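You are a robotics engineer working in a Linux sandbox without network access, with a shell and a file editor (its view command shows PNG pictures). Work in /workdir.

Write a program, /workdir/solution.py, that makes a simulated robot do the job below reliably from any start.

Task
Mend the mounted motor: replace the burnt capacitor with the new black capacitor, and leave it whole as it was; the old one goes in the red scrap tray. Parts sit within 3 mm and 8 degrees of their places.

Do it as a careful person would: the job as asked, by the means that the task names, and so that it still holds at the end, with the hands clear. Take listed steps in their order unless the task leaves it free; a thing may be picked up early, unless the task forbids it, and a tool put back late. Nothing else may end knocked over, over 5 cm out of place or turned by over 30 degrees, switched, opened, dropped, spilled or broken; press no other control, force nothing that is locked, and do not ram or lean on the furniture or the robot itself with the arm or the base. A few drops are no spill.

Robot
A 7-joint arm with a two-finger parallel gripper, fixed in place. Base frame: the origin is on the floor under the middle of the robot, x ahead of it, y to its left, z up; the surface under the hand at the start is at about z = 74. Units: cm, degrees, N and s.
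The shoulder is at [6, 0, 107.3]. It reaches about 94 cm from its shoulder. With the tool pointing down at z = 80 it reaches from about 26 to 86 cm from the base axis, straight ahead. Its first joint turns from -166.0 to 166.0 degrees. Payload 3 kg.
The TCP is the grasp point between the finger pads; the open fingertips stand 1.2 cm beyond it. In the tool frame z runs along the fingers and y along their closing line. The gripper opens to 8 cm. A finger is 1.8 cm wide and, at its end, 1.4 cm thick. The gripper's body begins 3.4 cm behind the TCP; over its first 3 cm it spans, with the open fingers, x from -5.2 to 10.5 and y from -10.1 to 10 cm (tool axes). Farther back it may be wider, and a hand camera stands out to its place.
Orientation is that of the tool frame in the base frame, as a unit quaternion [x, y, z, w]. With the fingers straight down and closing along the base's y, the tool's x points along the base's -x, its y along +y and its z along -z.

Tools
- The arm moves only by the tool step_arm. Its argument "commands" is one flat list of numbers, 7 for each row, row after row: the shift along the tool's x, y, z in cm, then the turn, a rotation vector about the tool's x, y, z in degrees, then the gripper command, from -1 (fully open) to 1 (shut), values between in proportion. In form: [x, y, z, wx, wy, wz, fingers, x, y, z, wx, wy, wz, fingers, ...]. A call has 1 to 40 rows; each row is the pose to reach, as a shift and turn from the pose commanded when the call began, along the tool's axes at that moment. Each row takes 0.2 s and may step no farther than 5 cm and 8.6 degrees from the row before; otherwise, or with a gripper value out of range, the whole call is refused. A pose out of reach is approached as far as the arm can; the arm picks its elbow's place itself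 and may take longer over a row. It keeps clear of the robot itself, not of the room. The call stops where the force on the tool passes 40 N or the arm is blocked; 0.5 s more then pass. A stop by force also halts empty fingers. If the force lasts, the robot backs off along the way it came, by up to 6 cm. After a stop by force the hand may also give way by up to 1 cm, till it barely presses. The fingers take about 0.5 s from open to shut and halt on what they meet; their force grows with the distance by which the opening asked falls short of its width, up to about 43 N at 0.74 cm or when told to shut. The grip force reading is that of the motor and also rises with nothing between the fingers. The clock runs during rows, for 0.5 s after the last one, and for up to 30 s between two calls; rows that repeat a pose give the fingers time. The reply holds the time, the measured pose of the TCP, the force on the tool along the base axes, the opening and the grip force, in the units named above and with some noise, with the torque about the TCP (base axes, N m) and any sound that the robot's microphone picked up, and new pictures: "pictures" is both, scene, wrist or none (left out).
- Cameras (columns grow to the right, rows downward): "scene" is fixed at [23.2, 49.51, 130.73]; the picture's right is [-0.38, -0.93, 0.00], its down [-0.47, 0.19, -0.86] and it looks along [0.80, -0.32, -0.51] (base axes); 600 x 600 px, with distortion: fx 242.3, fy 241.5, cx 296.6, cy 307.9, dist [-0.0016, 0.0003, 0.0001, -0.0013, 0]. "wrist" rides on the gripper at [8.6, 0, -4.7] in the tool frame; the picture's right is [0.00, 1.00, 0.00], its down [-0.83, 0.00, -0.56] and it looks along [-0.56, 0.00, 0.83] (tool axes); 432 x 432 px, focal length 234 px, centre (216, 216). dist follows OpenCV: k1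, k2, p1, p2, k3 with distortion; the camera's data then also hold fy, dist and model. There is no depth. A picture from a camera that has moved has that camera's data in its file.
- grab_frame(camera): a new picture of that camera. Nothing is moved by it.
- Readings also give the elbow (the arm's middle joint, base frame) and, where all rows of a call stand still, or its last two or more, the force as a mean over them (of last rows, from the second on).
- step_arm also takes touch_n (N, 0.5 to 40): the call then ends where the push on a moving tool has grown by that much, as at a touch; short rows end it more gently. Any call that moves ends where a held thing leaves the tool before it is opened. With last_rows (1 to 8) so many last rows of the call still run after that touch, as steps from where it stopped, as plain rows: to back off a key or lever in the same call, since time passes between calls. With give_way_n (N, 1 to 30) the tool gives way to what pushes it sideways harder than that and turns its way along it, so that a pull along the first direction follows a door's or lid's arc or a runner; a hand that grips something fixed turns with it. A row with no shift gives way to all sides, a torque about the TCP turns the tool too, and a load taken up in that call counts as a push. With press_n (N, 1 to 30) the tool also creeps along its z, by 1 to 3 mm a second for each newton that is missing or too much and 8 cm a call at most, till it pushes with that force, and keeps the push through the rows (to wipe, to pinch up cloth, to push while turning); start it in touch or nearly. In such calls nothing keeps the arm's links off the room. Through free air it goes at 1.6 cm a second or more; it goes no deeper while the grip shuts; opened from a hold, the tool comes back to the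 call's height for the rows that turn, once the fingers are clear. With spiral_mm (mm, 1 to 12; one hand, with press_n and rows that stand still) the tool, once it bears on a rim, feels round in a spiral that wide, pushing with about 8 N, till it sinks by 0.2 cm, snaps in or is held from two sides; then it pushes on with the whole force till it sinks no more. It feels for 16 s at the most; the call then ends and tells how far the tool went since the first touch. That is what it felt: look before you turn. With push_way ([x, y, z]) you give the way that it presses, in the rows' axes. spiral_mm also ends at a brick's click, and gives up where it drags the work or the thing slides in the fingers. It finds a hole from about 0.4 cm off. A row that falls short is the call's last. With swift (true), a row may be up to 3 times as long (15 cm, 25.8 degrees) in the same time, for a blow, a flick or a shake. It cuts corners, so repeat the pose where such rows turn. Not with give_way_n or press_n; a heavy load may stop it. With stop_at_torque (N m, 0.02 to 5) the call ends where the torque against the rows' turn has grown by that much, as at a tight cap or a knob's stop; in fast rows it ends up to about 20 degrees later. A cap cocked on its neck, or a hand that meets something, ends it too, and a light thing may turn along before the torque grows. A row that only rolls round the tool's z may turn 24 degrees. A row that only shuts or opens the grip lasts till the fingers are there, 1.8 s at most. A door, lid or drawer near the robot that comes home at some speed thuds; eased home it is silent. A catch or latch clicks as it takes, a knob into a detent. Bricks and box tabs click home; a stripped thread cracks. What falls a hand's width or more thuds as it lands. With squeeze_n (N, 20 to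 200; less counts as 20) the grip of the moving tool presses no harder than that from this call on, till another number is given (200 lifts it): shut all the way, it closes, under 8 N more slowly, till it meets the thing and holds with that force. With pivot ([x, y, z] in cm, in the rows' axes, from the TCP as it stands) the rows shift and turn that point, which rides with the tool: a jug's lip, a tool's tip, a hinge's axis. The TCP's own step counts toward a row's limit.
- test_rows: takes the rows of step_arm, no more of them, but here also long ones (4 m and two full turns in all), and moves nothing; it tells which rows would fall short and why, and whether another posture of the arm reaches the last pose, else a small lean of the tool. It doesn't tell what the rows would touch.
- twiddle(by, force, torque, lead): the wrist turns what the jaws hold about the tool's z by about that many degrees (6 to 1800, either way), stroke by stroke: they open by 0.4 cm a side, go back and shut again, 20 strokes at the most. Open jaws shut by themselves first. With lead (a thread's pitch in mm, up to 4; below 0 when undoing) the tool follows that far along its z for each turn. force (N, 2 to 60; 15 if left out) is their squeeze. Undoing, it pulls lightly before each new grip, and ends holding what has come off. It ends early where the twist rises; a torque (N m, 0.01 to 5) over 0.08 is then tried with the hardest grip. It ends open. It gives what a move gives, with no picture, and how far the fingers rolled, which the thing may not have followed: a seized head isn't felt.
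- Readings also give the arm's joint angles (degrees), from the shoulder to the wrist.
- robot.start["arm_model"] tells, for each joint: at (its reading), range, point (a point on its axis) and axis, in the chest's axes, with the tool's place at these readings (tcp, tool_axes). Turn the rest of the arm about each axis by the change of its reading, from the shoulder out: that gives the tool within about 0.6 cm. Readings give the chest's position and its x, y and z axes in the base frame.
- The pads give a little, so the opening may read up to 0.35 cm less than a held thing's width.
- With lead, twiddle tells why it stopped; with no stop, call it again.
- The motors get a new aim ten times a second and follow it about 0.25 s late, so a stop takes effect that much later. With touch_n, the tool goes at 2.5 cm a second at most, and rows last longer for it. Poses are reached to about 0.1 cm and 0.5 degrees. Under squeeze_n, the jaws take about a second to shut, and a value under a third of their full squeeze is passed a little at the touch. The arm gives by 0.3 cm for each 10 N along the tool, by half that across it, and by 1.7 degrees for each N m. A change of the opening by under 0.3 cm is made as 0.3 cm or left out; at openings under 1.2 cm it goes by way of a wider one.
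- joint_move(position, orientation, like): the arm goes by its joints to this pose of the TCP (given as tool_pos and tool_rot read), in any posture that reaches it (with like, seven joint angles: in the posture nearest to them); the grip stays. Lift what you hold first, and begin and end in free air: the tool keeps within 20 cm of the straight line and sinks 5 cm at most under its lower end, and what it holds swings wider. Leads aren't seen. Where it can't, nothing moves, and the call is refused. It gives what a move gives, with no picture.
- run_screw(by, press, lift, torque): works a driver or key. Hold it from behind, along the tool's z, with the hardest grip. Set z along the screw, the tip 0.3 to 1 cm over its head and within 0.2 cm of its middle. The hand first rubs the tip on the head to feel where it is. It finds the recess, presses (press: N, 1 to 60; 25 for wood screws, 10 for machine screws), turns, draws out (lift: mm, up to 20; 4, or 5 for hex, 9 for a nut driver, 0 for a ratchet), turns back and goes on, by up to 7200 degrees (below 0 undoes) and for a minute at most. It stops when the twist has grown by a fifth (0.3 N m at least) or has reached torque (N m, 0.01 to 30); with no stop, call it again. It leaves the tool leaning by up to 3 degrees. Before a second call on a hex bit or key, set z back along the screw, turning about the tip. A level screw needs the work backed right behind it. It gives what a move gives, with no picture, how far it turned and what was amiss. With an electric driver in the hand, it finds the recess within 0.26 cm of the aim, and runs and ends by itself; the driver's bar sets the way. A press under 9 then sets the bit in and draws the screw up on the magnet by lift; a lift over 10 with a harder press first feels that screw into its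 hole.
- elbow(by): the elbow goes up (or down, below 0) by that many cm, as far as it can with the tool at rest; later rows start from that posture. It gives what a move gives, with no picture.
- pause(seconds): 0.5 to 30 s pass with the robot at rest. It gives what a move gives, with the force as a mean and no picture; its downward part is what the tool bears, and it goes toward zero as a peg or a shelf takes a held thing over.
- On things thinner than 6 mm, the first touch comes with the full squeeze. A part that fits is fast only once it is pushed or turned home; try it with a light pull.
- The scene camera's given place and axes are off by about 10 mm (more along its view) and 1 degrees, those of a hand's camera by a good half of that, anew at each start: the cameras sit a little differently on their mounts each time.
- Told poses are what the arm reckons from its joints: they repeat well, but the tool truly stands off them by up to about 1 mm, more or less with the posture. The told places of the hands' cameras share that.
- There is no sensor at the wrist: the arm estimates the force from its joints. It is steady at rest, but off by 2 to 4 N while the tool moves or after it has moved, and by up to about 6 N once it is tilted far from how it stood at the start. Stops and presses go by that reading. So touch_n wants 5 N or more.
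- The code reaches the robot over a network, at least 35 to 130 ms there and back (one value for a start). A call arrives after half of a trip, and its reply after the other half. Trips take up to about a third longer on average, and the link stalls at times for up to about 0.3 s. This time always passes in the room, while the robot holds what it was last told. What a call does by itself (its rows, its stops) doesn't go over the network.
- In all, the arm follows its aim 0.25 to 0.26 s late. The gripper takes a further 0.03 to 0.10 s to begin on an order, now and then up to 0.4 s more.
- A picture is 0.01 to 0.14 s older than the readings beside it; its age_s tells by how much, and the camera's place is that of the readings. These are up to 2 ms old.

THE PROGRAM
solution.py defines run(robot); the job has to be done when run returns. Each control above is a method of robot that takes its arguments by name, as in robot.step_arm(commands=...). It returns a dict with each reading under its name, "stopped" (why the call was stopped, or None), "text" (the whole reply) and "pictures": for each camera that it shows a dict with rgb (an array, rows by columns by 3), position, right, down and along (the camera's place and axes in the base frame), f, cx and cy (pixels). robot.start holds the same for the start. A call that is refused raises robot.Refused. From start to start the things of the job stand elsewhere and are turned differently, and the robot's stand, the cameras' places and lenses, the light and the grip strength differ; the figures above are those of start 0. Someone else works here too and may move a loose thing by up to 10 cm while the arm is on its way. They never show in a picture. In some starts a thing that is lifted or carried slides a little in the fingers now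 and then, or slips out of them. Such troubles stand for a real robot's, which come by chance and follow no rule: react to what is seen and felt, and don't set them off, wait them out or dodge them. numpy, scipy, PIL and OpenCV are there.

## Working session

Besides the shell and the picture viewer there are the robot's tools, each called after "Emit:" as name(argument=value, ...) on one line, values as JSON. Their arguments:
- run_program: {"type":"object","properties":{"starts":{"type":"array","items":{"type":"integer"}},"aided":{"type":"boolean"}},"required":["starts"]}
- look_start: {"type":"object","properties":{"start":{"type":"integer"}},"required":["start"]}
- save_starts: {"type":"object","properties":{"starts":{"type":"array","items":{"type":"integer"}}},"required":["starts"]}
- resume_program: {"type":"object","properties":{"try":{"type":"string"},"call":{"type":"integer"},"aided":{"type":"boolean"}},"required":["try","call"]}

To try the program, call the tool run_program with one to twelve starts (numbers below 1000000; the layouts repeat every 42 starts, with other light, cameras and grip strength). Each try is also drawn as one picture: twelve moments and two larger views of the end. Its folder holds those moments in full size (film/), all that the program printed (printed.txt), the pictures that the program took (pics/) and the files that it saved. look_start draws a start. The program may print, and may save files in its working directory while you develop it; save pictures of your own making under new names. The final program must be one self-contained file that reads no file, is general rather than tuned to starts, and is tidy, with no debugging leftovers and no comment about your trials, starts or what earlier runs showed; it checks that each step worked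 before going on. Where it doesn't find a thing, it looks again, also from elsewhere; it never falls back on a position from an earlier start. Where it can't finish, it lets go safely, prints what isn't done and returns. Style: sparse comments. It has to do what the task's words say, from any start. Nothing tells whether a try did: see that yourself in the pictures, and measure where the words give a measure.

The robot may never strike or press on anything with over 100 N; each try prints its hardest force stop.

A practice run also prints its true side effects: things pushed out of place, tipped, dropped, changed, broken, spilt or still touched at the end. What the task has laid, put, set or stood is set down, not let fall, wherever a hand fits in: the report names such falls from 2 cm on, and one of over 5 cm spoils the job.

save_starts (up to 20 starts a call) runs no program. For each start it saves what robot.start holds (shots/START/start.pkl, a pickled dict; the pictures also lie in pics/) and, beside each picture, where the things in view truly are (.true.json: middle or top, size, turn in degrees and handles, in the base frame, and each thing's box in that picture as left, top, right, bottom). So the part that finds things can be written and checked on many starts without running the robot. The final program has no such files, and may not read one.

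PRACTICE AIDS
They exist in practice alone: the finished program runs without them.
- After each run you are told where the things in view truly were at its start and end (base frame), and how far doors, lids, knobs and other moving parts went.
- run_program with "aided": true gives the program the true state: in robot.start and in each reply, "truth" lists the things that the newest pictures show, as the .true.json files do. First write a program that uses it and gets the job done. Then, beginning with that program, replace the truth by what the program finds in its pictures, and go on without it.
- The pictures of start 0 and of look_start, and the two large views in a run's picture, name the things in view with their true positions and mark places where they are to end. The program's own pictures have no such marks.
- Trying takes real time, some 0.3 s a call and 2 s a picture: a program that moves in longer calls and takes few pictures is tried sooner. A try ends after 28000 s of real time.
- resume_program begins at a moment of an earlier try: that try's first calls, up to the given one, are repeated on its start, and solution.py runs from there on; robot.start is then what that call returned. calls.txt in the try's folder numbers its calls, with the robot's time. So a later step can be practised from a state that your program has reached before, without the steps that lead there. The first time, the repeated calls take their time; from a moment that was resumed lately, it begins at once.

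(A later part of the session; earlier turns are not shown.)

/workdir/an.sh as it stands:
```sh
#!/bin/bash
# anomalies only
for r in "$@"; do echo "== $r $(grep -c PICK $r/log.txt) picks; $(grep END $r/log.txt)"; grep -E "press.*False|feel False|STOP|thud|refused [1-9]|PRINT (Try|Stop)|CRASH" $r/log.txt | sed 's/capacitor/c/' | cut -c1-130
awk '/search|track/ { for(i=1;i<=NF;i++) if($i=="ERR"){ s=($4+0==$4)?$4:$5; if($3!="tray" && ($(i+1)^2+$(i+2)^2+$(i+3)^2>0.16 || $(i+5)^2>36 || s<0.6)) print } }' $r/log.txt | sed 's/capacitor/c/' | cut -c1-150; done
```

Emit:
run_program(starts=[42,43,44,45,46,47,48,49,50,51], aided=true)

```text
start 42: the program ran to its end; ended at 279 s after 205 calls; force stops 0; side effects: none; picture: runs/043_start42/film.png
truly, at the start (base frame, cm): new black capacitor middle [67.9, 17.1, 75.0], turned -90.0 degrees; grey capacitor cover middle [60.7, 34.0, 77.2], turned -90.0 degrees; scrap tray top [64.4, 48.1, 74.4], turned -79.0 degrees
truly, at the end (base frame, cm): grey capacitor cover middle [60.7, 34.0, 77.2], turned -90.0 degrees; burnt capacitor middle [63.4, 48.1, 75.4], turned -78.0 degrees; scrap tray top [64.4, 48.1, 74.4], turned -79.0 degrees; red scrap tray middle [64.4, 48.1, 75.5], turned -79.0 degrees; green plug middle [54.3, 10.1, 74.6], turned 90.0 degrees; green lead middle [66.2, 10.1, 74.3]; leaflet middle [89.5, 49.1, 87.3], turned -100.0 degrees; brown plug middle [54.3, 5.9, 74.6], turned 90.0 degrees; brown lead middle [66.2, 5.9, 74.3]; green plug middle [78.1, 10.1, 74.6], turned 90.0 degrees; yellow plug middle [54.3, 1.7, 74.6], turned 90.0 degrees; brown plug middle [78.1, 5.9, 74.6], turned 90.0 degrees; yellow lead middle [66.2, 1.6, 74.3]; blue plug middle [54.3, -2.5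, 74.6], turned 90.0 degrees; blue lead middle [66.2, -2.5, 74.3]
The motor is mended and the burnt capacitor is in the tray.

start 43: the program ran to its end; ended at 260 s after 184 calls; force stops 0; side effects: none; picture: runs/043_start43/film.png
truly, at the start (base frame, cm): new black capacitor middle [70.0, 9.3, 75.0], turned 58.0 degrees; grey capacitor cover middle [60.7, 29.0, 77.2], turned -90.0 degrees; scrap tray top [47.6, 38.1, 74.4], turned -69.0 degrees; green plug middle [54.3, 5.1, 74.6], turned 90.0 degrees; brown plug middle [54.3, 0.9, 74.6], turned 90.0 degrees; yellow plug middle [54.3, -3.3, 74.6], turned 90.0 degrees; blue plug middle [54.3, -7.5, 74.6], turned 90.0 degrees
truly, at the end (base frame, cm): grey capacitor cover middle [60.7, 29.0, 77.2], turned -90.0 degrees; burnt capacitor middle [49.1, 37.8, 75.4], turned -98.0 degrees; scrap tray top [47.6, 38.1, 74.4], turned -69.0 degrees; red scrap tray middle [47.6, 38.1, 75.5], turned -69.0 degrees; leaflet middle [86.1, 38.2, 87.3], turned -87.0 degrees; green plug middle [54.3, 5.1, 74.6], turned 90.0 degrees; green lead middle [66.2, 5.1, 74.3]; brown plug middle [54.3, 0.9, 74.6], turned 90.0 degrees; brown lead middle [66.2, 0.9, 74.3]; green plug middle [78.1, 5.1, 74.6], turned 90.0 degrees; yellow plug middle [54.3, -3.3, 74.6], turned 90.0 degrees; brown plug middle [78.1, 0.9, 74.6], turned 90.0 degrees; yellow lead middle [66.2, -3.4, 74.3]; yellow plug middle [78.1, -3.3, 74.6], turned 90.0 degrees; blue plug middle [54.3, -7.5, 74.6], turned 90.0 degrees; blue lead middle [66.2, -7.6, 74.3]
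The motor is mended and the burnt capacitor is in the tray.

start 44: the program ran to its end; ended at 302 s after 217 calls; force stops 0; side effects: none; picture: runs/043_start44/film.png
truly, at the start (base frame, cm): new black capacitor middle [46.5, 31.0, 75.0], turned 157.0 degrees; grey capacitor cover middle [60.7, 34.0, 77.2], turned -90.0 degrees; scrap tray top [58.8, 49.7, 74.4], turned -87.0 degrees
truly, at the end (base frame, cm): grey capacitor cover middle [60.7, 34.0, 77.2], turned -90.0 degrees; burnt capacitor middle [57.5, 49.6, 75.4], turned -87.0 degrees; scrap tray top [58.8, 49.8, 74.4], turned -87.0 degrees; red scrap tray middle [58.8, 49.8, 75.5], turned -87.0 degrees; leaflet middle [85.6, 45.4, 87.3], turned -82.0 degrees; green lead middle [66.2, 10.1, 74.3]; brown lead middle [66.2, 5.9, 74.3]; green plug middle [78.1, 10.1, 74.6], turned 90.0 degrees; brown plug middle [78.1, 5.9, 74.6], turned 90.0 degrees; yellow plug middle [78.1, 1.7, 74.6], turned 90.0 degrees; blue plug middle [54.3, -2.5, 74.6], turned 90.0 degrees; blue lead middle [66.2, -2.5, 74.3]
Trying again: the part slipped out of the fingers.
The motor is mended and the burnt capacitor is in the tray.

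start 45: the program ran to its end; ended at 292 s after 210 calls; force stops 0; side effects: none; picture: runs/043_start45/film.png
truly, at the start (base frame, cm): new black capacitor middle [49.8, 36.3, 75.0], turned 166.0 degrees; grey capacitor cover middle [60.7, 39.0, 77.2], turned -90.0 degrees; scrap tray top [61.4, 51.6, 74.4], turned -67.0 degrees; red scrap tray middle [61.4, 51.6, 75.5], turned -67.0 degrees
truly, at the end (base frame, cm): grey capacitor cover middle [60.7, 39.0, 77.2], turned -90.0 degrees; burnt capacitor middle [60.5, 51.7, 75.4], turned -99.0 degrees; scrap tray top [61.5, 51.6, 74.4], turned -67.0 degrees; red scrap tray middle [61.5, 51.6, 75.5], turned -67.0 degrees; leaflet middle [86.5, 40.4, 87.3], turned -71.0 degrees; green plug middle [54.3, 15.1, 74.6], turned 90.0 degrees; green lead middle [66.2, 15.1, 74.3]; brown plug middle [54.3, 10.9, 74.6], turned 90.0 degrees; brown lead middle [66.2, 10.9, 74.3]; green plug middle [78.1, 15.1, 74.6], turned 90.0 degrees; yellow plug middle [54.3, 6.7, 74.6], turned 90.0 degrees; brown plug middle [78.1, 10.9, 74.6], turned 90.0 degrees; yellow lead middle [66.2, 6.6, 74.3]; yellow plug middle [78.1, 6.7, 74.6], turned 90.0 degrees; blue plug middle [54.3, 2.5, 74.6], turned 90.0 degrees; blue lead middle [66.2, 2.5, 74.3]
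The motor is mended and the burnt capacitor is in the tray.

start 46: the program ran to its end; ended at 260 s after 188 calls; force stops 0; side effects: none; picture: runs/043_start46/film.png
truly, at the start (base frame, cm): new black capacitor middle [73.8, 28.1, 75.2], turned -170.0 degrees; grey capacitor cover middle [65.7, 34.0, 77.2], turned -90.0 degrees; scrap tray top [66.6, 46.2, 74.4], turned -105.0 degrees; red scrap tray middle [66.6, 46.2, 75.5], turned -105.0 degrees
truly, at the end (base frame, cm): grey capacitor cover middle [65.7, 34.0, 77.2], turned -90.0 degrees; burnt capacitor middle [65.8, 46.2, 75.4], turned -75.0 degrees; scrap tray top [66.7, 46.3, 74.4], turned -105.0 degrees; red scrap tray middle [66.7, 46.3, 75.5], turned -105.0 degrees; green plug middle [59.3, 10.1, 74.6], turned 90.0 degrees; green lead middle [71.2, 10.1, 74.3]; leaflet middle [93.4, 48.4, 87.3], turned -80.0 degrees; brown plug middle [59.3, 5.9, 74.6], turned 90.0 degrees; brown lead middle [71.2, 5.9, 74.3]; green plug middle [83.1, 10.1, 74.6], turned 90.0 degrees; yellow plug middle [59.3, 1.7, 74.6], turned 90.0 degrees; brown plug middle [83.1, 5.9, 74.6], turned 90.0 degrees; yellow lead middle [71.2, 1.6, 74.3]; yellow plug middle [83.1, 1.7, 74.6], turned 90.0 degrees; blue plug middle [59.3, -2.5, 74.6], turned 90.0 degrees; blue lead middle [71.2, -2.6, 74.3]
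The motor is mended and the burnt capacitor is in the tray.

start 47: the program ran to its end; ended at 284 s after 201 calls; force stops 0; side effects: none; picture: runs/043_start47/film.png
truly, at the start (base frame, cm): new black capacitor middle [41.9, 33.9, 75.0], turned -81.0 degrees; grey capacitor cover middle [60.7, 34.0, 77.2], turned -90.0 degrees; scrap tray top [64.4, 51.0, 74.4], turned -89.0 degrees
truly, at the end (base frame, cm): grey capacitor cover middle [60.7, 34.0, 77.2], turned -90.0 degrees; burnt capacitor middle [63.5, 51.0, 75.4], turned -89.0 degrees; scrap tray top [64.5, 51.1, 74.4], turned -89.0 degrees; red scrap tray middle [64.5, 51.1, 75.5], turned -89.0 degrees; leaflet middle [86.8, 40.6, 87.3], turned -80.0 degrees; green lead middle [66.2, 10.1, 74.3]; green plug middle [54.3, 10.1, 74.6], turned 90.0 degrees; brown lead middle [66.2, 5.9, 74.3]; brown plug middle [54.3, 5.9, 74.6], turned 90.0 degrees; green plug middle [78.1, 10.1, 74.6], turned 90.0 degrees; brown plug middle [78.1, 5.9, 74.6], turned 90.0 degrees; yellow plug middle [54.3, 1.7, 74.6], turned 90.0 degrees; yellow lead middle [66.2, 1.6, 74.3]; yellow plug middle [78.1, 1.7, 74.6], turned 90.0 degrees; blue lead middle [66.2, -2.6, 74.3]; blue plug middle [54.3, -2.5, 74.6], turned 90.0 degrees
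The motor is mended and the burnt capacitor is in the tray.

start 48: the program ran to its end; ended at 334 s after 237 calls; force stops 0; side effects: none; picture: runs/043_start48/film.png
truly, at the start (base frame, cm): new black capacitor middle [79.3, 24.5, 75.0], turned 53.0 degrees; grey capacitor cover middle [70.7, 34.0, 77.2], turned -90.0 degrees; scrap tray top [64.7, 48.9, 74.4], turned -71.0 degrees
truly, at the end (base frame, cm): grey capacitor cover middle [70.7, 34.0, 77.2], turned -90.0 degrees; burnt capacitor middle [63.6, 49.1, 75.4], turned -96.0 degrees; scrap tray top [64.8, 49.0, 74.4], turned -71.0 degrees; red scrap tray middle [64.8, 49.0, 75.5], turned -71.0 degrees; leaflet middle [99.6, 39.2, 87.3], turned -81.0 degrees; green lead middle [76.2, 10.1, 74.3]; brown lead middle [76.2, 5.9, 74.3]; green plug middle [88.1, 10.1, 74.6], turned 90.0 degrees; brown plug middle [88.1, 5.9, 74.6], turned 90.0 degrees; yellow plug middle [88.1, 1.7, 74.6], turned 90.0 degrees
The motor is mended and the burnt capacitor is in the tray.

start 49: the program ran to its end; ended at 278 s after 213 calls; force stops 0; side effects: none; picture: runs/043_start49/film.png
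truly, at the start (base frame, cm): new black capacitor middle [42.1, 27.8, 75.0], turned -58.0 degrees; grey capacitor cover middle [60.7, 34.0, 77.2], turned -90.0 degrees; scrap tray top [68.2, 48.1, 74.4], turned -97.0 degrees; blue plug middle [54.3, -2.5, 74.6], turned 90.0 degrees; yellow plug middle [54.3, 1.7, 74.6], turned 90.0 degrees; brown plug middle [54.3, 5.9, 74.6], turned 90.0 degrees; green plug middle [54.3, 10.1, 74.6], turned 90.0 degrees; blue lead middle [66.2, -2.5, 74.3]; yellow lead middle [66.2, 1.6, 74.3]; brown lead middle [66.2, 5.9, 74.3]; green lead middle [66.2, 10.1, 74.3]
truly, at the end (base frame, cm): grey capacitor cover middle [60.7, 34.0, 77.2], turned -90.0 degrees; burnt capacitor middle [67.3, 48.4, 75.4], turned -95.0 degrees; scrap tray top [68.2, 48.2, 74.4], turned -97.0 degrees; red scrap tray middle [68.2, 48.2, 75.5], turned -97.0 degrees; leaflet middle [89.2, 35.6, 87.3], turned -98.0 degrees; green plug middle [54.3, 10.1, 74.6], turned 90.0 degrees; green lead middle [66.2, 10.1, 74.3]; brown plug middle [54.3, 5.9, 74.6], turned 90.0 degrees; brown lead middle [66.2, 5.9, 74.3]; green plug middle [78.1, 10.1, 74.6], turned 90.0 degrees; yellow plug middle [54.3, 1.7, 74.6], turned 90.0 degrees; brown plug middle [78.1, 5.9, 74.6], turned 90.0 degrees; yellow lead middle [66.2, 1.6, 74.3]; yellow plug middle [78.1, 1.7, 74.6], turned 90.0 degrees; blue plug middle [54.3, -2.5, 74.6], turned 90.0 degrees; blue lead middle [66.2, -2.5, 74.3]
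The motor is mended and the burnt capacitor is in the tray.

start 50: the program ran to its end; ended at 284 s after 195 calls; force stops 0; side effects: none; picture: runs/043_start50/film.png
truly, at the start (base frame, cm): new black capacitor middle [51.4, 22.5, 75.0], turned 120.0 degrees; grey capacitor cover middle [60.7, 24.0, 77.2], turned -90.0 degrees; scrap tray top [56.6, 37.3, 74.4], turned -92.0 degrees; green plug middle [54.3, 0.1, 74.6], turned 90.0 degrees; brown plug middle [54.3, -4.1, 74.6], turned 90.0 degrees; yellow plug middle [54.3, -8.3, 74.6], turned 90.0 degrees; red scrap tray middle [56.6, 37.3, 75.5], turned -92.0 degrees; green lead middle [66.2, 0.1, 74.3]; blue plug middle [54.3, -12.5, 74.6], turned 90.0 degrees; brown lead middle [66.2, -4.1, 74.3]
truly, at the end (base frame, cm): grey capacitor cover middle [60.7, 24.0, 77.2], turned -90.0 degrees; burnt capacitor middle [57.5, 37.1, 75.4], turned -87.0 degrees; scrap tray top [56.6, 37.3, 74.4], turned -92.0 degrees; red scrap tray middle [56.6, 37.3, 75.5], turned -92.0 degrees; green plug middle [54.3, 0.1, 74.6], turned 90.0 degrees; green lead middle [66.2, 0.1, 74.3]; leaflet middle [92.2, 34.2, 87.3], turned -87.0 degrees; brown plug middle [54.3, -4.1, 74.6], turned 90.0 degrees; brown lead middle [66.2, -4.1, 74.3]; green plug middle [78.1, 0.1, 74.6], turned 90.0 degrees; yellow plug middle [54.3, -8.3, 74.6], turned 90.0 degrees; brown plug middle [78.1, -4.1, 74.6], turned 90.0 degrees; yellow lead middle [66.2, -8.4, 74.3]; yellow plug middle [78.1, -8.3, 74.6], turned 90.0 degrees; blue plug middle [54.3, -12.5, 74.6], turned 90.0 degrees; blue lead middle [66.2, -12.6, 74.3]
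The motor is mended and the burnt capacitor is in the tray.

start 51: the program ran to its end; ended at 257 s after 191 calls; force stops 0; side effects: none; picture: runs/043_start51/film.png
truly, at the start (base frame, cm): new black capacitor middle [71.5, 13.2, 75.0], turned 160.0 degrees; grey capacitor cover middle [65.7, 24.0, 77.2], turned -90.0 degrees; scrap tray top [49.6, 32.6, 74.4], turned -175.0 degrees; green plug middle [59.3, 0.1, 74.6], turned 90.0 degrees; brown plug middle [59.3, -4.1, 74.6], turned 90.0 degrees; yellow plug middle [59.3, -8.3, 74.6], turned 90.0 degrees; blue plug middle [59.3, -12.5, 74.6], turned 90.0 degrees; green lead middle [71.2, 0.1, 74.3]; brown lead middle [71.2, -4.1, 74.3]; yellow lead middle [71.2, -8.4, 74.3]; red scrap tray middle [49.6, 32.6, 75.5], turned -175.0 degrees; blue lead middle [71.2, -12.6, 74.3]; green plug middle [83.1, 0.1, 74.6], turned 90.0 degrees
truly, at the end (base frame, cm): grey capacitor cover middle [65.7, 24.0, 77.2], turned -90.0 degrees; burnt capacitor middle [50.3, 32.9, 75.4], turned -84.0 degrees; scrap tray top [49.6, 32.6, 74.4], turned -175.0 degrees; red scrap tray middle [49.6, 32.6, 75.5], turned -175.0 degrees; green plug middle [59.3, 0.1, 74.6], turned 90.0 degrees; green lead middle [71.2, 0.1, 74.3]; leaflet middle [97.3, 33.5, 87.3], turned -89.0 degrees; brown plug middle [59.3, -4.1, 74.6], turned 90.0 degrees; brown lead middle [71.2, -4.1, 74.3]; green plug middle [83.1, 0.1, 74.6], turned 90.0 degrees; yellow plug middle [59.3, -8.3, 74.6], turned 90.0 degrees; brown plug middle [83.1, -4.1, 74.6], turned 90.0 degrees; yellow lead middle [71.2, -8.4, 74.3]; yellow plug middle [83.1, -8.3, 74.6], turned 90.0 degrees; blue plug middle [59.3, -12.5, 74.6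], turned 90.0 degrees; blue lead middle [71.2, -12.6, 74.3]
The motor is mended and the burnt capacitor is in the tray.
```

```bash
cd /workdir; ./an.sh runs/043_*; grep -h "press" runs/043_*/log.txt | cut -c1-120
```

```text
== runs/043_start42 6 picks;  278.7 END cpu 63
  18.6 PICK new c block hand (6.74 -16.92 1.59|0.1 -0.0 0.0) off [0.62 0.   0.  ] w 3.8 5.6 refused 4 cpu 0.9
== runs/043_start43 5 picks;  259.9 END cpu 65
  60.8   feel False left 1.63 (-4.09 -12.52 5.34|-0.8 -40.9 0.7) [0.9, 1.2, -0.2] 3: the force on the tool changed by as much as w
  64.4   press (10,) {'spiral_mm': 4} False (-3.96 -12.48 4.50|-0.6 -42.5 0.1) [-1.3, 2.5, 1.2] 3: it sank and bears again, or is 
== runs/043_start44 7 picks;  302.4 END cpu 76
 234.7 PRINT Trying again: the part slipped out of the fingers.
== runs/043_start45 6 picks;  292.4 END cpu 75
 138.1 PICK burnt c tray hand (0.00 0.00 4.33|0.0 0.0 0.0) off [0.   0.   0.93] w 3.8 5.6 refused 1 cpu 0.3
== runs/043_start46 6 picks;  259.9 END cpu 64
== runs/043_start47 6 picks;  284.1 END cpu 61
  19.4 PICK new c block hand (-19.25 -0.16 1.60|9.6 0.0 0.0) off [0.62 0.   0.  ] w 3.8 5.6 refused 1 cpu 0.9
== runs/043_start48 6 picks;  333.8 END cpu 75
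  47.2 PICK new c block hand (9.42 -10.18 1.62|-38.0 10.0 -0.0) off [0.62 0.   0.6 ] w 3.8 5.6 refused 1 cpu 0.8
 177.4 PICK burnt c tray hand (-0.00 0.00 4.33|0.0 0.0 0.0) off [0.   0.   0.93] w 3.8 5.6 refused 1 cpu 0.3
 305.7   press (28,) {'spiral_mm': 3} False (0.02 -0.22 5.45|1.7 -0.2 -0.2) [1.4, -0.4, 7.6]  
 155.9   track cover 0.46 (-10.58 3.26 7.37|yaw 3.2 tilt 1.4 roll -1.7) d 0.70 3.5 ERR -0.23 0.32 0.70 tilt -18.6 v 28
== runs/043_start49 6 picks;  278.0 END cpu 61
 146.0 PICK burnt c tray hand (-0.00 0.00 4.33|-0.0 0.0 0.0) off [0.   0.   0.93] w 3.8 5.6 refused 1 cpu 0.3
== runs/043_start50 6 picks;  283.8 END cpu 62
== runs/043_start51 6 picks;  257.1 END cpu 61
 227.0   press (28,) {'spiral_mm': 3} True (0.01 0.08 4.31|0.1 -0.3 -0.2) [-1.4, 1.8, 3.7] 3: it sank and bears again, o
 263.6   press (28,) {'spiral_mm': 3} True (-0.09 0.04 4.04|0.1 -0.8 -0.1) [-2.1, 0.0, 2.6] 3: it sank and bears again, 
  64.4   press (10,) {'spiral_mm': 4} False (-3.96 -12.48 4.50|-0.6 -42.5 0.1) [-1.3, 2.5, 1.2] 3: it sank and bears aga
 211.4   press (28,) {'spiral_mm': 3} True (0.05 0.07 4.32|0.1 0.2 -0.5) [-0.4, 0.8, 0.1] 3: it sank and bears again, or
 245.5   press (28,) {'spiral_mm': 3} True (-0.03 0.00 4.08|0.4 -0.6 0.1) [1.2, 1.6, -0.5] 3: it sank and bears again, o
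 210.0   press (28,) {'spiral_mm': 3} True (0.06 -0.06 4.29|0.2 3.3 0.5) [1.3, 1.5, 0.8] 3: it sank and bears again, or 
 287.7   press (28,) {'spiral_mm': 3} True (-0.06 -0.08 4.12|-0.0 -0.1 0.3) [1.4, -0.1, 0.5] 3: it sank and bears again,
 237.4   press (28,) {'spiral_mm': 3} True (-0.05 -0.02 4.31|0.1 0.3 -0.1) [-1.1, 1.1, 1.7] 3: it sank and bears again, 
 277.2   press (28,) {'spiral_mm': 3} True (-0.00 -0.03 4.05|-0.3 -0.5 -0.2) [0.2, 0.2, -1.3] 3: it sank and bears again
 209.6   press (28,) {'spiral_mm': 3} True (0.05 -0.01 4.29|-0.0 1.5 0.2) [1.1, 0.2, -0.6] 3: it sank and bears again, o
 245.3   press (28,) {'spiral_mm': 3} True (-0.00 -0.03 4.16|0.2 -0.3 -0.1) [-0.4, -1.3, 1.1] 3: it sank and bears again
 230.1   press (28,) {'spiral_mm': 3} True (-0.08 -0.04 4.35|-0.6 -0.5 0.5) [-0.7, -1.6, 1.3] 3: it sank and bears again
 268.6   press (28,) {'spiral_mm': 3} True (-0.18 -0.05 4.01|0.2 -0.3 -0.6) [-0.4, -0.4, 3.4] 3: it sank and bears again
 256.0   press (28,) {'spiral_mm': 3} True (0.11 -0.03 4.36|0.0 0.2 0.1) [-1.0, 0.8, 3.8] 3: it sank and bears again, or
 305.7   press (28,) {'spiral_mm': 3} False (0.02 -0.22 5.45|1.7 -0.2 -0.2) [1.4, -0.4, 7.6]  
 318.6   press (28,) {'spiral_mm': 3} True (-0.06 -0.10 4.04|0.1 -0.7 -0.3) [0.6, -0.3, 2.2] 3: it sank and bears again,
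 224.2   press (28,) {'spiral_mm': 3} True (-0.09 0.06 4.31|-0.0 0.9 -0.0) [-0.5, -1.9, -0.8] 3: it sank and bears again
 263.7   press (28,) {'spiral_mm': 3} True (0.02 0.01 3.92|-0.3 -0.5 0.3) [-2.3, -0.7, 1.0] 3: it sank and bears again, 
 231.3   press (28,) {'spiral_mm': 3} True (0.00 -0.05 4.35|0.1 -0.1 1.4) [1.6, -1.2, 0.6] 3: it sank and bears again, o
 268.1   press (28,) {'spiral_mm': 3} True (-0.06 0.02 4.08|0.0 -0.3 0.2) [-0.1, -1.0, 2.3] 3: it sank and bears again, 
 206.5   press (28,) {'spiral_mm': 3} True (0.02 0.00 4.27|-0.3 -0.2 0.0) [0.9, 0.5, 1.3] 3: it sank and bears again, or
 242.6   press (28,) {'spiral_mm': 3} True (0.06 0.00 4.06|-0.3 -0.1 0.0) [-0.6, 0.6, 2.1] 3: it sank and bears again, o
```

View /workdir/runs/043_start44/film.png

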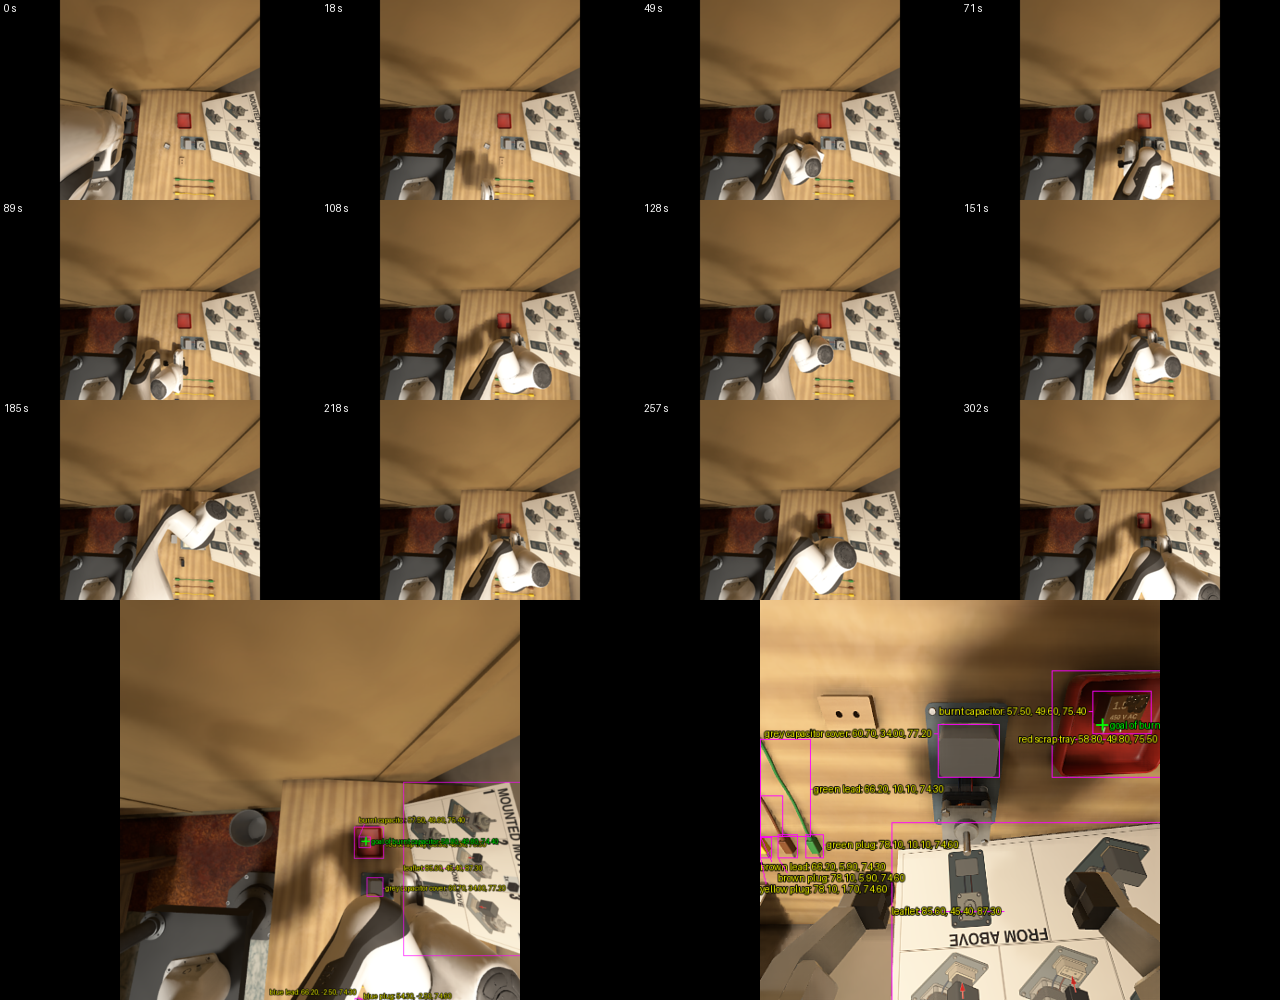

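```bash
cd /workdir && awk '$1>140 && $1<180 || $1>262' runs/043_start48/log.txt | cut -c1-170; cat src/b3_parts.py
```

```text
 144.3   track cover 0.74 (0.06 -0.02 3.15|yaw 0.5 tilt 0.0 roll 0.0) d 0.06 0.5 ERR 0.11 0.04 -0.12 tilt 0.0 v 26
 146.1   track cover 0.92 (0.05 -0.03 3.15|yaw 0.1 tilt 0.0 roll 0.0) d 0.05 0.1 ERR 0.10 0.04 -0.12 tilt 0.0 v 27
 149.2   feel True left 0.04 (-0.00 -0.00 4.13|0.0 0.0 0.0) [-0.1, -0.1, 1.8]  
 150.6   shut 5.57 [31.0, 54.8, -4.3, 78.1, 4.7, 47.3, 25.3]
 153.1   heard pop
 153.1 PLACE cover park (-11.00 3.00 2.42|yaw -0.0 tilt 0.0 roll 0.0) hand (-11.01 2.93 3.40|0.0 0.0 0.0) cpu 0.2
 155.9   carried (-11.01 2.96 8.86|0.0 0.0 0.0) bottom 5.5
 155.9   track cover 0.46 (-10.58 3.26 7.37|yaw 3.2 tilt 1.4 roll -1.7) d 0.70 3.5 ERR -0.23 0.32 0.70 tilt -18.6 v 28
 155.9 PLACE cover park (-9.50 3.00 2.42|yaw -0.0 tilt 0.0 roll 0.0) hand (-9.91 2.70 3.94|-3.3 0.1 1.7) cpu 0.2
 159.1   carried (-9.86 2.80 5.10|-3.7 0.5 1.5) bottom 1.1
 159.1   track cover 0.95 (-9.22 2.81 2.92|yaw -3.5 tilt 18.3 roll -1.2) d 0.75 18.8 ERR 0.03 -0.03 -0.05 tilt 0.3 v 29
 159.1 PLACE cover park (-11.00 3.00 2.42|yaw -0.0 tilt 0.0 roll 0.0) hand (-10.88 2.92 4.68|-0.2 18.7 2.6) cpu 0.2
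 162.5   carried (-10.95 2.84 5.20|-0.1 18.2 2.8) bottom 0.5
 162.5   track cover 1.25 (-10.99 2.95 2.91|yaw -0.6 tilt 1.9 roll 2.0) d 0.04 1.5 ERR 0.06 0.01 -0.07 tilt -0.1 v 30
 164.9   feel True left 0.14 (-10.84 2.97 5.38|-0.2 19.0 0.7) [-0.3, 1.3, -0.4]  
 166.8   feel True left 0.66 (-10.80 2.96 4.67|-0.2 18.4 0.8) [-0.5, 0.3, 1.9] 7: the force on the tool changed by as much as was asked; th 
 169.2     letgo 1.57
 169.2     letgo 0.90
 169.2     letgo 0.48
 174.2   track cover 1.26 (-10.85 3.03 2.42|yaw 1.2 tilt 0.0 roll 0.0) d 0.15 1.2 ERR 0.10 -0.01 0.05 tilt 0.0 v 32
 177.4   track tray 1.11 (-6.06 14.75 1.57|yaw 108.5 tilt 0.0 roll 0.0) d 0.24 0.7 ERR -0.00 -0.08 1.10 tilt 0.0 v 33
 177.4 PICK burnt capacitor tray hand (-0.00 0.00 4.33|0.0 0.0 0.0) off [0.   0.   0.93] w 3.8 5.6 refused 1 cpu 0.3
 262.9   track new capacitor 1.44 (-0.01 -0.03 3.40|yaw 179.5 tilt 0.0 roll 0.0) d 0.03 0.5 ERR 0.05 -0.07 -0.12 tilt 0.0 v 46
 262.9 PICK cover seat hand (-10.85 3.03 3.36|1.2 0.0 0.0) off [0.   0.   0.94] w 5.6 7.3999999999999995 refused 0 cpu 0.6
 268.4   track cover 1.28 (-10.85 3.03 2.42|yaw 1.4 tilt 0.0 roll 0.0) d 0.00 0.2 ERR 0.10 -0.00 0.05 tilt 0.0 v 47
 270.1   track cover 1.19 (-10.93 3.01 2.42|yaw -0.4 tilt 0.0 roll 0.0) d 0.08 1.8 ERR 0.03 -0.03 0.05 tilt 0.0 v 48
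 273.2   feel True left 0.05 (-10.92 3.06 3.37|0.1 -0.1 -0.0) [0.7, 1.3, 0.4]  
 276.6   shut 5.6 [38.7, 43.5, -4.3, 101.5, 5.0, 35.2, 31.7]
 278.1 PLACE cover seat (-0.00 0.00 3.15|yaw -0.0 tilt 0.0 roll 0.0) hand (-0.01 -0.00 4.04|0.0 0.0 0.0) cpu 0.0
 280.8   carried (-0.01 -0.07 8.77|-0.3 -0.1 0.0) bottom 5.5
 280.8   track cover 0.92 (0.03 -0.01 7.80|yaw -0.3 tilt 0.0 roll 0.5) d 0.10 0.0 ERR 0.09 -0.05 -0.07 tilt 0.0 v 49
 284.2   feel True left 0.08 (-0.02 0.03 6.05|-0.2 -0.1 0.0) [1.0, 0.8, 1.2]  
 284.2   track cover 0.81 (-0.01 0.06 5.11|yaw -1.8 tilt 0.0 roll 0.4) d 0.05 1.0 ERR 0.04 0.02 -0.06 tilt 0.0 v 50
 305.7   press (28,) {'spiral_mm': 3} False (0.02 -0.22 5.45|1.7 -0.2 -0.2) [1.4, -0.4, 7.6]  
 305.7   track cover 0.92 (0.09 -0.16 4.54|yaw 2.2 tilt 0.0 roll 0.1) d 0.05 1.7 ERR 0.04 0.00 -0.13 tilt 0.0 v 51
 305.7   track cover 0.91 (0.06 -0.16 4.55|yaw 2.4 tilt 0.0 roll 0.1) d 0.00 0.0 ERR 0.11 -0.00 -0.13 tilt 0.0 v 52
 309.4   track cover 0.93 (-0.06 -0.16 4.57|yaw 2.4 tilt 0.0 roll -0.1) d 0.00 0.0 ERR 0.09 0.00 -0.10 tilt 0.0 v 53
 318.6   press (28,) {'spiral_mm': 3} True (-0.06 -0.10 4.04|0.1 -0.7 -0.3) [0.6, -0.3, 2.2] 3: it sank and bears again, or is held from two sides; the c snap
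 321.0     letgo 0.96
 321.0     letgo 0.04
 321.0     letgo -0.08
 325.4   track cover 0.78 (0.05 -0.03 3.15|yaw 0.4 tilt 0.0 roll 0.0) d 0.06 0.4 ERR 0.11 0.03 -0.12 tilt 0.0 v 55
 328.8   track burnt capacitor 1.18 (-7.53 15.08 1.50|yaw -6.6 tilt 90.0 roll 0.0) d 0.02 0.0 ERR 0.07 -0.01 0.03 tilt 0.0 v 56
 331.9   track cover 0.73 (0.05 -0.01 3.15|yaw 0.6 tilt 0.0 roll 0.0) d 0.05 0.6 ERR 0.10 0.05 -0.12 tilt 0.0 v 57
 333.8 PRINT The motor is mended and the burnt capacitor is in the tray.
 333.8 END cpu 75
# The print on both broad faces of a capacitor, in cells of 0.8 by 1 mm.
LABEL = """
......................................
...-++......+++++-...........-++++++-.
..++#+......+#----....--...-.-##----..
..--#+......##++-.....+#-.+#--#+......
....#+......##+##+....+#-.+#--##++++..
....#+......--.-##....+#-.+#--##++++..
...-#+-..--.++--##....+#--+#--#+......
..+####+-#+.+####-....-##++#--#+......
..-----..-....--........-.............
......................................
......................................
......................................
......................................
....--.---..--...--..--...--...----...
...-##-#++-++#+..+#.-#-..-##-.+#+++-..
...++#-###-#--#...#+++...+#++.#+......
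..+#+#+--+##++#...+##-...####-++..-...
..--+#-###++##+...-##...-#--#+-###+...
........--..--..................--....
......................................
""".split()
LABEL_POINTS = np.float32([[1, 0.08 * (column - 18.5), 1.05 - 0.1 * line] for line in range(20) for column in range(38)])
LABEL_INK = np.float32([".-+#".index(cell) for cell in "".join(LABEL)])
LABEL_INK = (LABEL_INK - LABEL_INK.mean()) / LABEL_INK.std()


UPRIGHT, FLAT, ON_EDGE, UPSIDE_DOWN = (0, 0), (-90, 0), (0, 90), (0, 180)


class Part:
    """A loose part: a block with rounded upright edges, z towards its top, y along its width."""

    def __init__(self, name, half, radius, colour, twins, rests, seat=0.0, pins=0.0, printed=0.0, hollow=0.0):
        self.name, self.half, self.colour, self.twins, self.rests = name, np.array(half), colour, twins, rests
        self.seat, self.pins, self.printed, self.hollow = seat, pins, printed, hollow
        self.pose, self.left = None, None
        self.extents = [(-self.half, self.half)] + [([-0.1, -1, -half[2] - pins], [0.1, 1, 0])] * bool(pins)
        self.points = np.float32(np.concatenate([apply(T, shell(half, 0.5)) for T, half in self.boxes(np.eye(4)).values()]))
        self.corners = np.concatenate([apply(T, shell(half, 99)) for T, half in self.boxes(np.eye(4)).values()])
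        x, y, z = self.half - (0.03 if pins else 0)
        cut = 0.586 * radius
        corners = np.array([[x, cut - y], [x, y - cut], [x - cut, y], [cut - x, y]])
        corners = np.c_[np.r_[corners, -corners], np.zeros(8)]
        ways = np.roll(corners, -1, 0) - corners
        outward = np.cross(ways, [0, 0, 1]) / norm(ways, axis=1, keepdims=True)
        up, step = np.array([0, 0, z]), np.sqrt(np.mean(half)) / 4.5

        def cells(length):
            count = int(np.ceil(length / step))
            return (np.arange(count) + 0.5) / count

        def patch(origin, a, b, normal):
            shares = grid(cells(norm(a)), cells(norm(b)))
            return [[*(origin + s @ [a, b]), *normal, norm(a) * norm(b) / len(shares)] for s in shares]

        def line(origin, way, *normals):
            shares = cells(1.5 * norm(way))
            return [[*(origin + s * way), *way / len(shares), *normals[0], *normals[1]] for s in shares]

        faces, edges = [], []
        for k, (corner, way, normal) in enumerate(zip(corners, ways, outward)):
            faces += patch(corner - up, way, 2 * up, normal)
            edges += line(corner - up, 2 * up, normal, outward[k - 1])
            edges += line(corner + up, way, normal, up / z) + line(corner - up, way, normal, -up / z)
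        for side in (1, -1):
            faces += patch(np.array([cut / 4 - x, cut / 4 - y, side * z]), [2 * x - cut / 2, 0, 0], [0, 2 * y - cut / 2, 0], [0, 0, side])
        self.faces, self.edges = np.float32(faces), np.float32(edges)
        self.area = self.faces[:, 6].sum() / 4

    def boxes(self, T):
        return {f"{self.name} {k}": box(T, *extent) for k, extent in enumerate(self.extents)}

    def bottom(self, T):
        """Height of the lowest point."""
        return apply(T, self.corners)[..., 2].min(-1)


def black(view, body):
    neutral = ramp(abs(view.green + 0.05), 0.3, 0.18) * ramp(view.warm, -0.8, -0.6)
    return ramp(view.pale, 0.12, 0.35) * neutral, ramp(body, -0.6, -1.2) * neutral


def brown(view, body):
    dark = ramp(body - cv2.medianBlur(np.uint8(50 * view.light + 170), 101) / np.float32(50) + 3.4, -0.2, -0.6)
    unpainted = ramp(view.green, -0.3, -0.18) * ramp(view.warm, -0.55, -0.35)
    foreign = np.maximum(ramp(view.pale, 0.12, 0.35), dark) * unpainted
    return foreign, np.maximum(foreign, 0.8) * unpainted * ramp(body, -0.4, -1.0)


def grey(view, body):
    foreign = ramp(view.pale, 0.08, 0.28) * ramp(abs(view.green + 0.05), 0.3, 0.18)
    return foreign, foreign * ramp(view.pale, 0.8, 0.65) * ramp(body, -1.6, -1.1)


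def red(view, body):
    return (ramp(view.green, -0.15, -0.3) * ramp(view.warm, 0.2, 0.5),) * 2


class Evidence:
    """What a view says about the pose of a part near a place, given the boxes of all else that is known."""

    def __init__(self, view, part, place, known):
        self.view, self.part = view, part
        self.distance = norm(place - view.camera[:3, 3])
        self.scale = view.focal / self.distance
        size = int(0.2 * self.scale) * 2 + 3
        body = cv2.morphologyEx(view.light, cv2.MORPH_OPEN, np.ones((size, size)))
        foreign, alike = part.colour(view, body)
        near = view.nearness(known.values(), 0.12)
        unsure = view.nearness([b for name, b in known.items() if name.split()[0] in part.twins], 0.12)
        fingers = view.nearness(finger_boxes(view.tool, view.width), 0.12)
        plate, tray = ((near > 0) & (near == view.nearness([known[name]] if name in known else [], 0.12)) for name in ("plate", "tray 0"))
        if plate.any():
            warmer, lighter = (c - np.percentile(c[plate], 35) for c in (view.warm, view.light))
            alike = alike * np.where(plate, np.maximum(ramp(warmer, 0.1, 0.22), ramp(lighter, 0.1, 0.3)), 1)
        area = np.where(near > 0, 0.6 * (2 * alike - 1), foreign * (1.3 + 0.7 * alike) - 1)
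        area = np.where(tray, 2 * ramp(view.green, -0.45, -0.22) - 1, area) * (unsure + fingers + view.blank == 0)
        smooth = blur(view.plain, 0.6)
        across, down = (cv2.Sobel(smooth, -1, *order) / 8 for order in ((1, 0), (0, 1)))
        turned = np.dstack([(across ** 2 - down ** 2).mean(2), 2 * (across * down).mean(2)])
        power = norm(turned, axis=2)
        strongest = np.sqrt(cv2.dilate(power, np.ones((5, 5)))) + 0.012 * blur(smooth.mean(2), 2) + 0.004
        self.near = np.maximum(near, fingers)
        shade = view.light if part.hollow else np.minimum(view.light - body, 1.2)
        self.sharp = np.float32(np.dstack([area, turned / strongest[..., None] ** 2, shade]))
        self.focus(0)

    def focus(self, softness):
        sigma = softness * self.scale
        self.image = blur(self.sharp, sigma) if sigma > 0.5 else self.sharp
        self.gain, self.fill = np.sqrt(1 + sigma ** 2), 0.25 + 3 * softness

    def read(self, local):
        pixels = self.view.pixels(local)
        return pixels, lookup(self.image, pixels), lookup(self.near, pixels) * local[..., 2] < 1

    def terms(self, places):
        """How well the outline is filled, the edges are met and the print is matched, for a stack of poses."""
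        local = np.float32(inv(self.view.camera) @ places)
        eye = -(local[:, None, :3, 3] @ local[:, :3, :3])[:, 0]
        faces, edges = self.part.faces, self.part.edges

        def facing(points, normals):
            return eye @ normals.T - (points * normals).sum(1)

        points = apply(local, faces[:, :3])
        _, values, seen = self.read(points)
        weight = np.maximum(facing(faces[:, :3], faces[:, 3:6]), 0) * faces[:, 6] / np.maximum(points[..., 2], 1) ** 3
        filled = (weight * values[..., 0] * seen).sum(1) * self.distance ** 2 / self.part.area

        pixels, values, seen = self.read(apply(local, edges[:, :3]))
        du, dv = np.moveaxis(self.view.pixels(apply(local, edges[:, :3] + edges[:, 3:6])) - pixels, -1, 0)
        one, other = facing(edges[:, :3], edges[:, 6:9]), facing(edges[:, :3], edges[:, 9:])
        weight = (one * other < 0) + 0.5 * ramp(np.minimum(one, other), 0.05 * self.distance, 0.25 * self.distance) * (edges[:, 11] != 0)
        length = np.hypot(du, dv) + 1e-6
        met = self.gain * (values[..., 1] * (dv ** 2 - du ** 2) - values[..., 2] * 2 * du * dv) / length - 0.2 * length
        met = (weight * met * seen).sum(1) / (2 * np.sqrt(self.part.area) * self.scale)

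        return filled, met, self.part.printed * label(self, local, eye) if self.part.printed else 0 * met


def label(evidence, local, eye):
    """How well the print on the broad face that is turned to the camera matches."""
    local[:, :3, :2] *= np.sign(eye[:, :1, None])
    _, values, seen = evidence.read(apply(local, LABEL_POINTS))
    ink = (values[..., 3] - values[..., 3].mean(1, keepdims=True)) * seen
    matched = ink @ LABEL_INK / np.sqrt((ink ** 2).mean(1) + 0.003) / len(LABEL_INK)
    return matched * ramp((abs(eye[:, 0]) - 1) / norm(eye, axis=1), 0.1, 0.5)


def rim(evidence, place):
    """Counts against a pose whose end in view has a light rim though it should be shut, or the reverse."""
    half, local = evidence.part.half, inv(evidence.view.camera) @ place
    eye = inv(local)[:3, 3]
    sides = np.r_[grid([-1, 1], np.linspace(-0.7, 0.7, 8), [1]), grid(np.linspace(-0.6, 0.6, 6), [-1, 1], [1])] * np.sign(eye[2])
    (_, outer, seen), (_, inner, _) = (evidence.read(apply(local, sides * (half - [inset, inset, 0]))) for inset in (0.17, 0.6))
    seen = seen & (outer[:, 3] != 0)
    hollow = ramp(np.clip(outer[:, 3] - inner[:, 3], -0.1, 0.4) @ seen / (seen.sum() + 1), 0.05, 0.17)
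    return abs(hollow - (eye[2] < 0)) * seen.mean() * ramp((abs(eye[2]) - half[2]) / norm(eye), 0.1, 0.4)


def judge(evidence, places):
    return np.concatenate([np.mean([np.dot([e.fill, 1, 1], e.terms(places[k:k + 300])) for e in evidence], 0)
                           for k in range(0, len(places), 300)])


def refine(evidence, place, spread, axes=np.eye(4), softness=(0.25, 0.12, 0)):
    """Improves a pose by a shrinking random search; spread is in cm and degrees along the given axes."""
    random = np.random.default_rng(0)
    part, spread = evidence[0].part, np.array(spread, float)
    pivot = pose(*place[:3, 3])
    pivot[:3, :3] = axes[:3, :3]
    mean, scatter = np.zeros(6), np.eye(6)
    for level in softness:
        for e in evidence:
            e.focus(level)
        for _ in range(5):
            steps = random.multivariate_normal(mean, scatter, 25 * np.count_nonzero(spread))
            places = pivot @ poses(steps * spread) @ inv(pivot) @ place
            scores = judge(evidence, places) - 2 * np.maximum(TABLE_Z - 0.15 - part.bottom(places), 0)
            best = steps[np.argsort(-scores)[:len(steps) // 7]]
            scatter = 0.3 * scatter + 0.7 * (best - mean).T @ (best - mean) / len(best)
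            mean = best.mean(0)
    place = pivot @ pose(*mean * spread) @ inv(pivot) @ place
    return np.mean([np.dot([0.6, 1, 1], e.terms(place[None])) for e in evidence]), place


def best_of(fits):
    return max(fits, key=lambda fit: fit[0], default=(0.0, None))


def track(evidence, place, spreads, axes=np.eye(4)):
    """Fits a pose that is thought to be known; each wider spread counts only where it fits clearly better."""
    best = refine(evidence, place, np.divide(spreads[0], 4), axes, (0.05, 0))
    for spread in spreads:
        fit = refine(evidence, refine(evidence, place, spread, axes)[1], np.divide(spread, 4), axes, (0, 0))
        best = fit if fit[0] > best[0] + 0.12 else best
    return turn_over(evidence, best, 0.3)


def turn_over(evidence, fit, margin):
    """The same outline with top and bottom swapped, if that fits better."""
    fits = [refine(evidence, fit[1] @ pose(roll=roll), [0.03, 0.03, 0.03, 0, 0, 0], softness=(0,)) for roll in (0, 180)]
    same, other = (score - np.mean([e.part.hollow * rim(e, place) for e in evidence]) for score, place in fits)
    return fits[1] if other > same + margin else fit


def support(spots, known):
    """The height of what is known to be under each spot."""
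    height = np.full(len(spots), TABLE_Z)
    for T, half in known.values():
        over = (abs(apply(inv(T), spots)[:, :2]) < half[:2]).all(1)
        height[over] = np.maximum(height[over], T[2, 3] + half[2])
    return height


def settle_fit(evidence, place):
    """Fits a pose that rests level, and a leaning one where that fits clearly better."""
    level = refine(evidence, place, [0.4, 0.4, 0, 6, 0, 0])
    if len(evidence[0].part.rests) == 1:
        return level
    free = refine(evidence, level[1], [0.4, 0.4, 0.4, 8, 10, 10])
    free = refine(evidence, free[1], [0.15, 0.15, 0.15, 3, 3, 3], softness=(0.1, 0))
    return turn_over(evidence, free if free[0] > level[0] + 0.1 else level, 0.05)


def gather(part, views, known, spot):
    """The evidence of the three nearest views that show a spot."""
    views = [view for view in views if view.shows(spot, 0.6 * part.half.max())]
    views.sort(key=lambda view: norm(view.camera[:3, 3] - spot))
    return [Evidence(view, part, spot, known) for view in views[:3]]


def search(part, views, known, spots, hints=()):
    """The best fitting pose of a part near any of the spots or hinted poses, with its score."""
    spots = np.c_[spots[:, :2], support(spots, known) + part.half.mean()]
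    evidence = [Evidence(view, part, spots.mean(0), known) for view in views]
    heat = sum(lookup(blur(e.sharp[..., 0].clip(-0.1), 0.5 * part.half.mean() * e.scale), e.view.project(spots)) for e in evidence)
    offsets = np.linspace(-1, 1, 5) * 0.6 * part.half.max()
    guesses = []
    for _ in range(4):
        spot, warmth = spots[heat.argmax()], heat.max()
        heat[norm(spots - spot, axis=1) < 2 * part.half.max()] = -1
        evidence = gather(part, views, known, spot) if warmth > 0.05 else []
        for e in evidence:
            e.focus(0.25)
        for pitch, roll in part.rests if evidence else ():
            yaws = range(0, 360 if pitch or roll % 180 else 180, 15)
            places = poses(grid(spot[0] + offsets, spot[1] + offsets, [0], yaws, [pitch], [roll]))
            places[:, 2, 3] = support(places[:, :3, 3], known) - part.bottom(places)
            scores = judge(evidence, places)
            for _ in range(3):
                best = places[scores.argmax()]
                guesses.append((scores.max(), best, evidence))
                scores[(places[:, :3, :3] * best[:3, :3]).sum((1, 2)) > 2] = -9
    guesses.sort(key=lambda guess: -guess[0])
    guesses = [(place, evidence) for _, place, evidence in guesses[:7]]
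    guesses += [(place, gather(part, views, known, place[:3, 3])) for place in hints]
    guesses = [(refine(evidence, place, [0.4, 0.4, 0.2, 6, 5, 5])[0], place, evidence) for place, evidence in guesses if evidence]
    guesses.sort(key=lambda guess: -guess[0])
    return best_of([settle_fit(evidence, place) for _, place, evidence in guesses[:3]])


def make_parts():
    fallen = FLAT, ON_EDGE, UPSIDE_DOWN
    new = Part("new capacitor", (1.0, 1.9, 1.5), 0.15, black, ("motor", "hub", "burnt", "cover"), fallen, 3.4, 0.9, printed=1.0)
    old = Part("burnt capacitor", (1.0, 1.9, 1.5), 0.15, brown, ("motor", "hub", "new", "cover", "block"), fallen, 3.4, 0.9, printed=0.5)
    cover = Part("cover", (2.0, 2.8, 2.35), 0.65, grey, ("motor", "hub", "shaft", "socket", "flange"), (UPRIGHT, *fallen), 3.15, hollow=0.7)
    tray = Part("tray", (5.45, 4.95, 1.5), 1.2, red, (), (UPRIGHT,))
    tray.extents = [([-5.5, -5, -1.5], [5.5, 5, -1.1]), ([-5.5, -5, -1.5], [-5.2, 5, 1.5]), ([5.2, -5, -1.5], [5.5, 5, 1.5]),
                    ([-5.5, -5, -1.5], [5.5, -4.7, 1.5]), ([-5.5, 4.7, -1.5], [5.5, 5, 1.5])]
    return new, old, cover, tray
```

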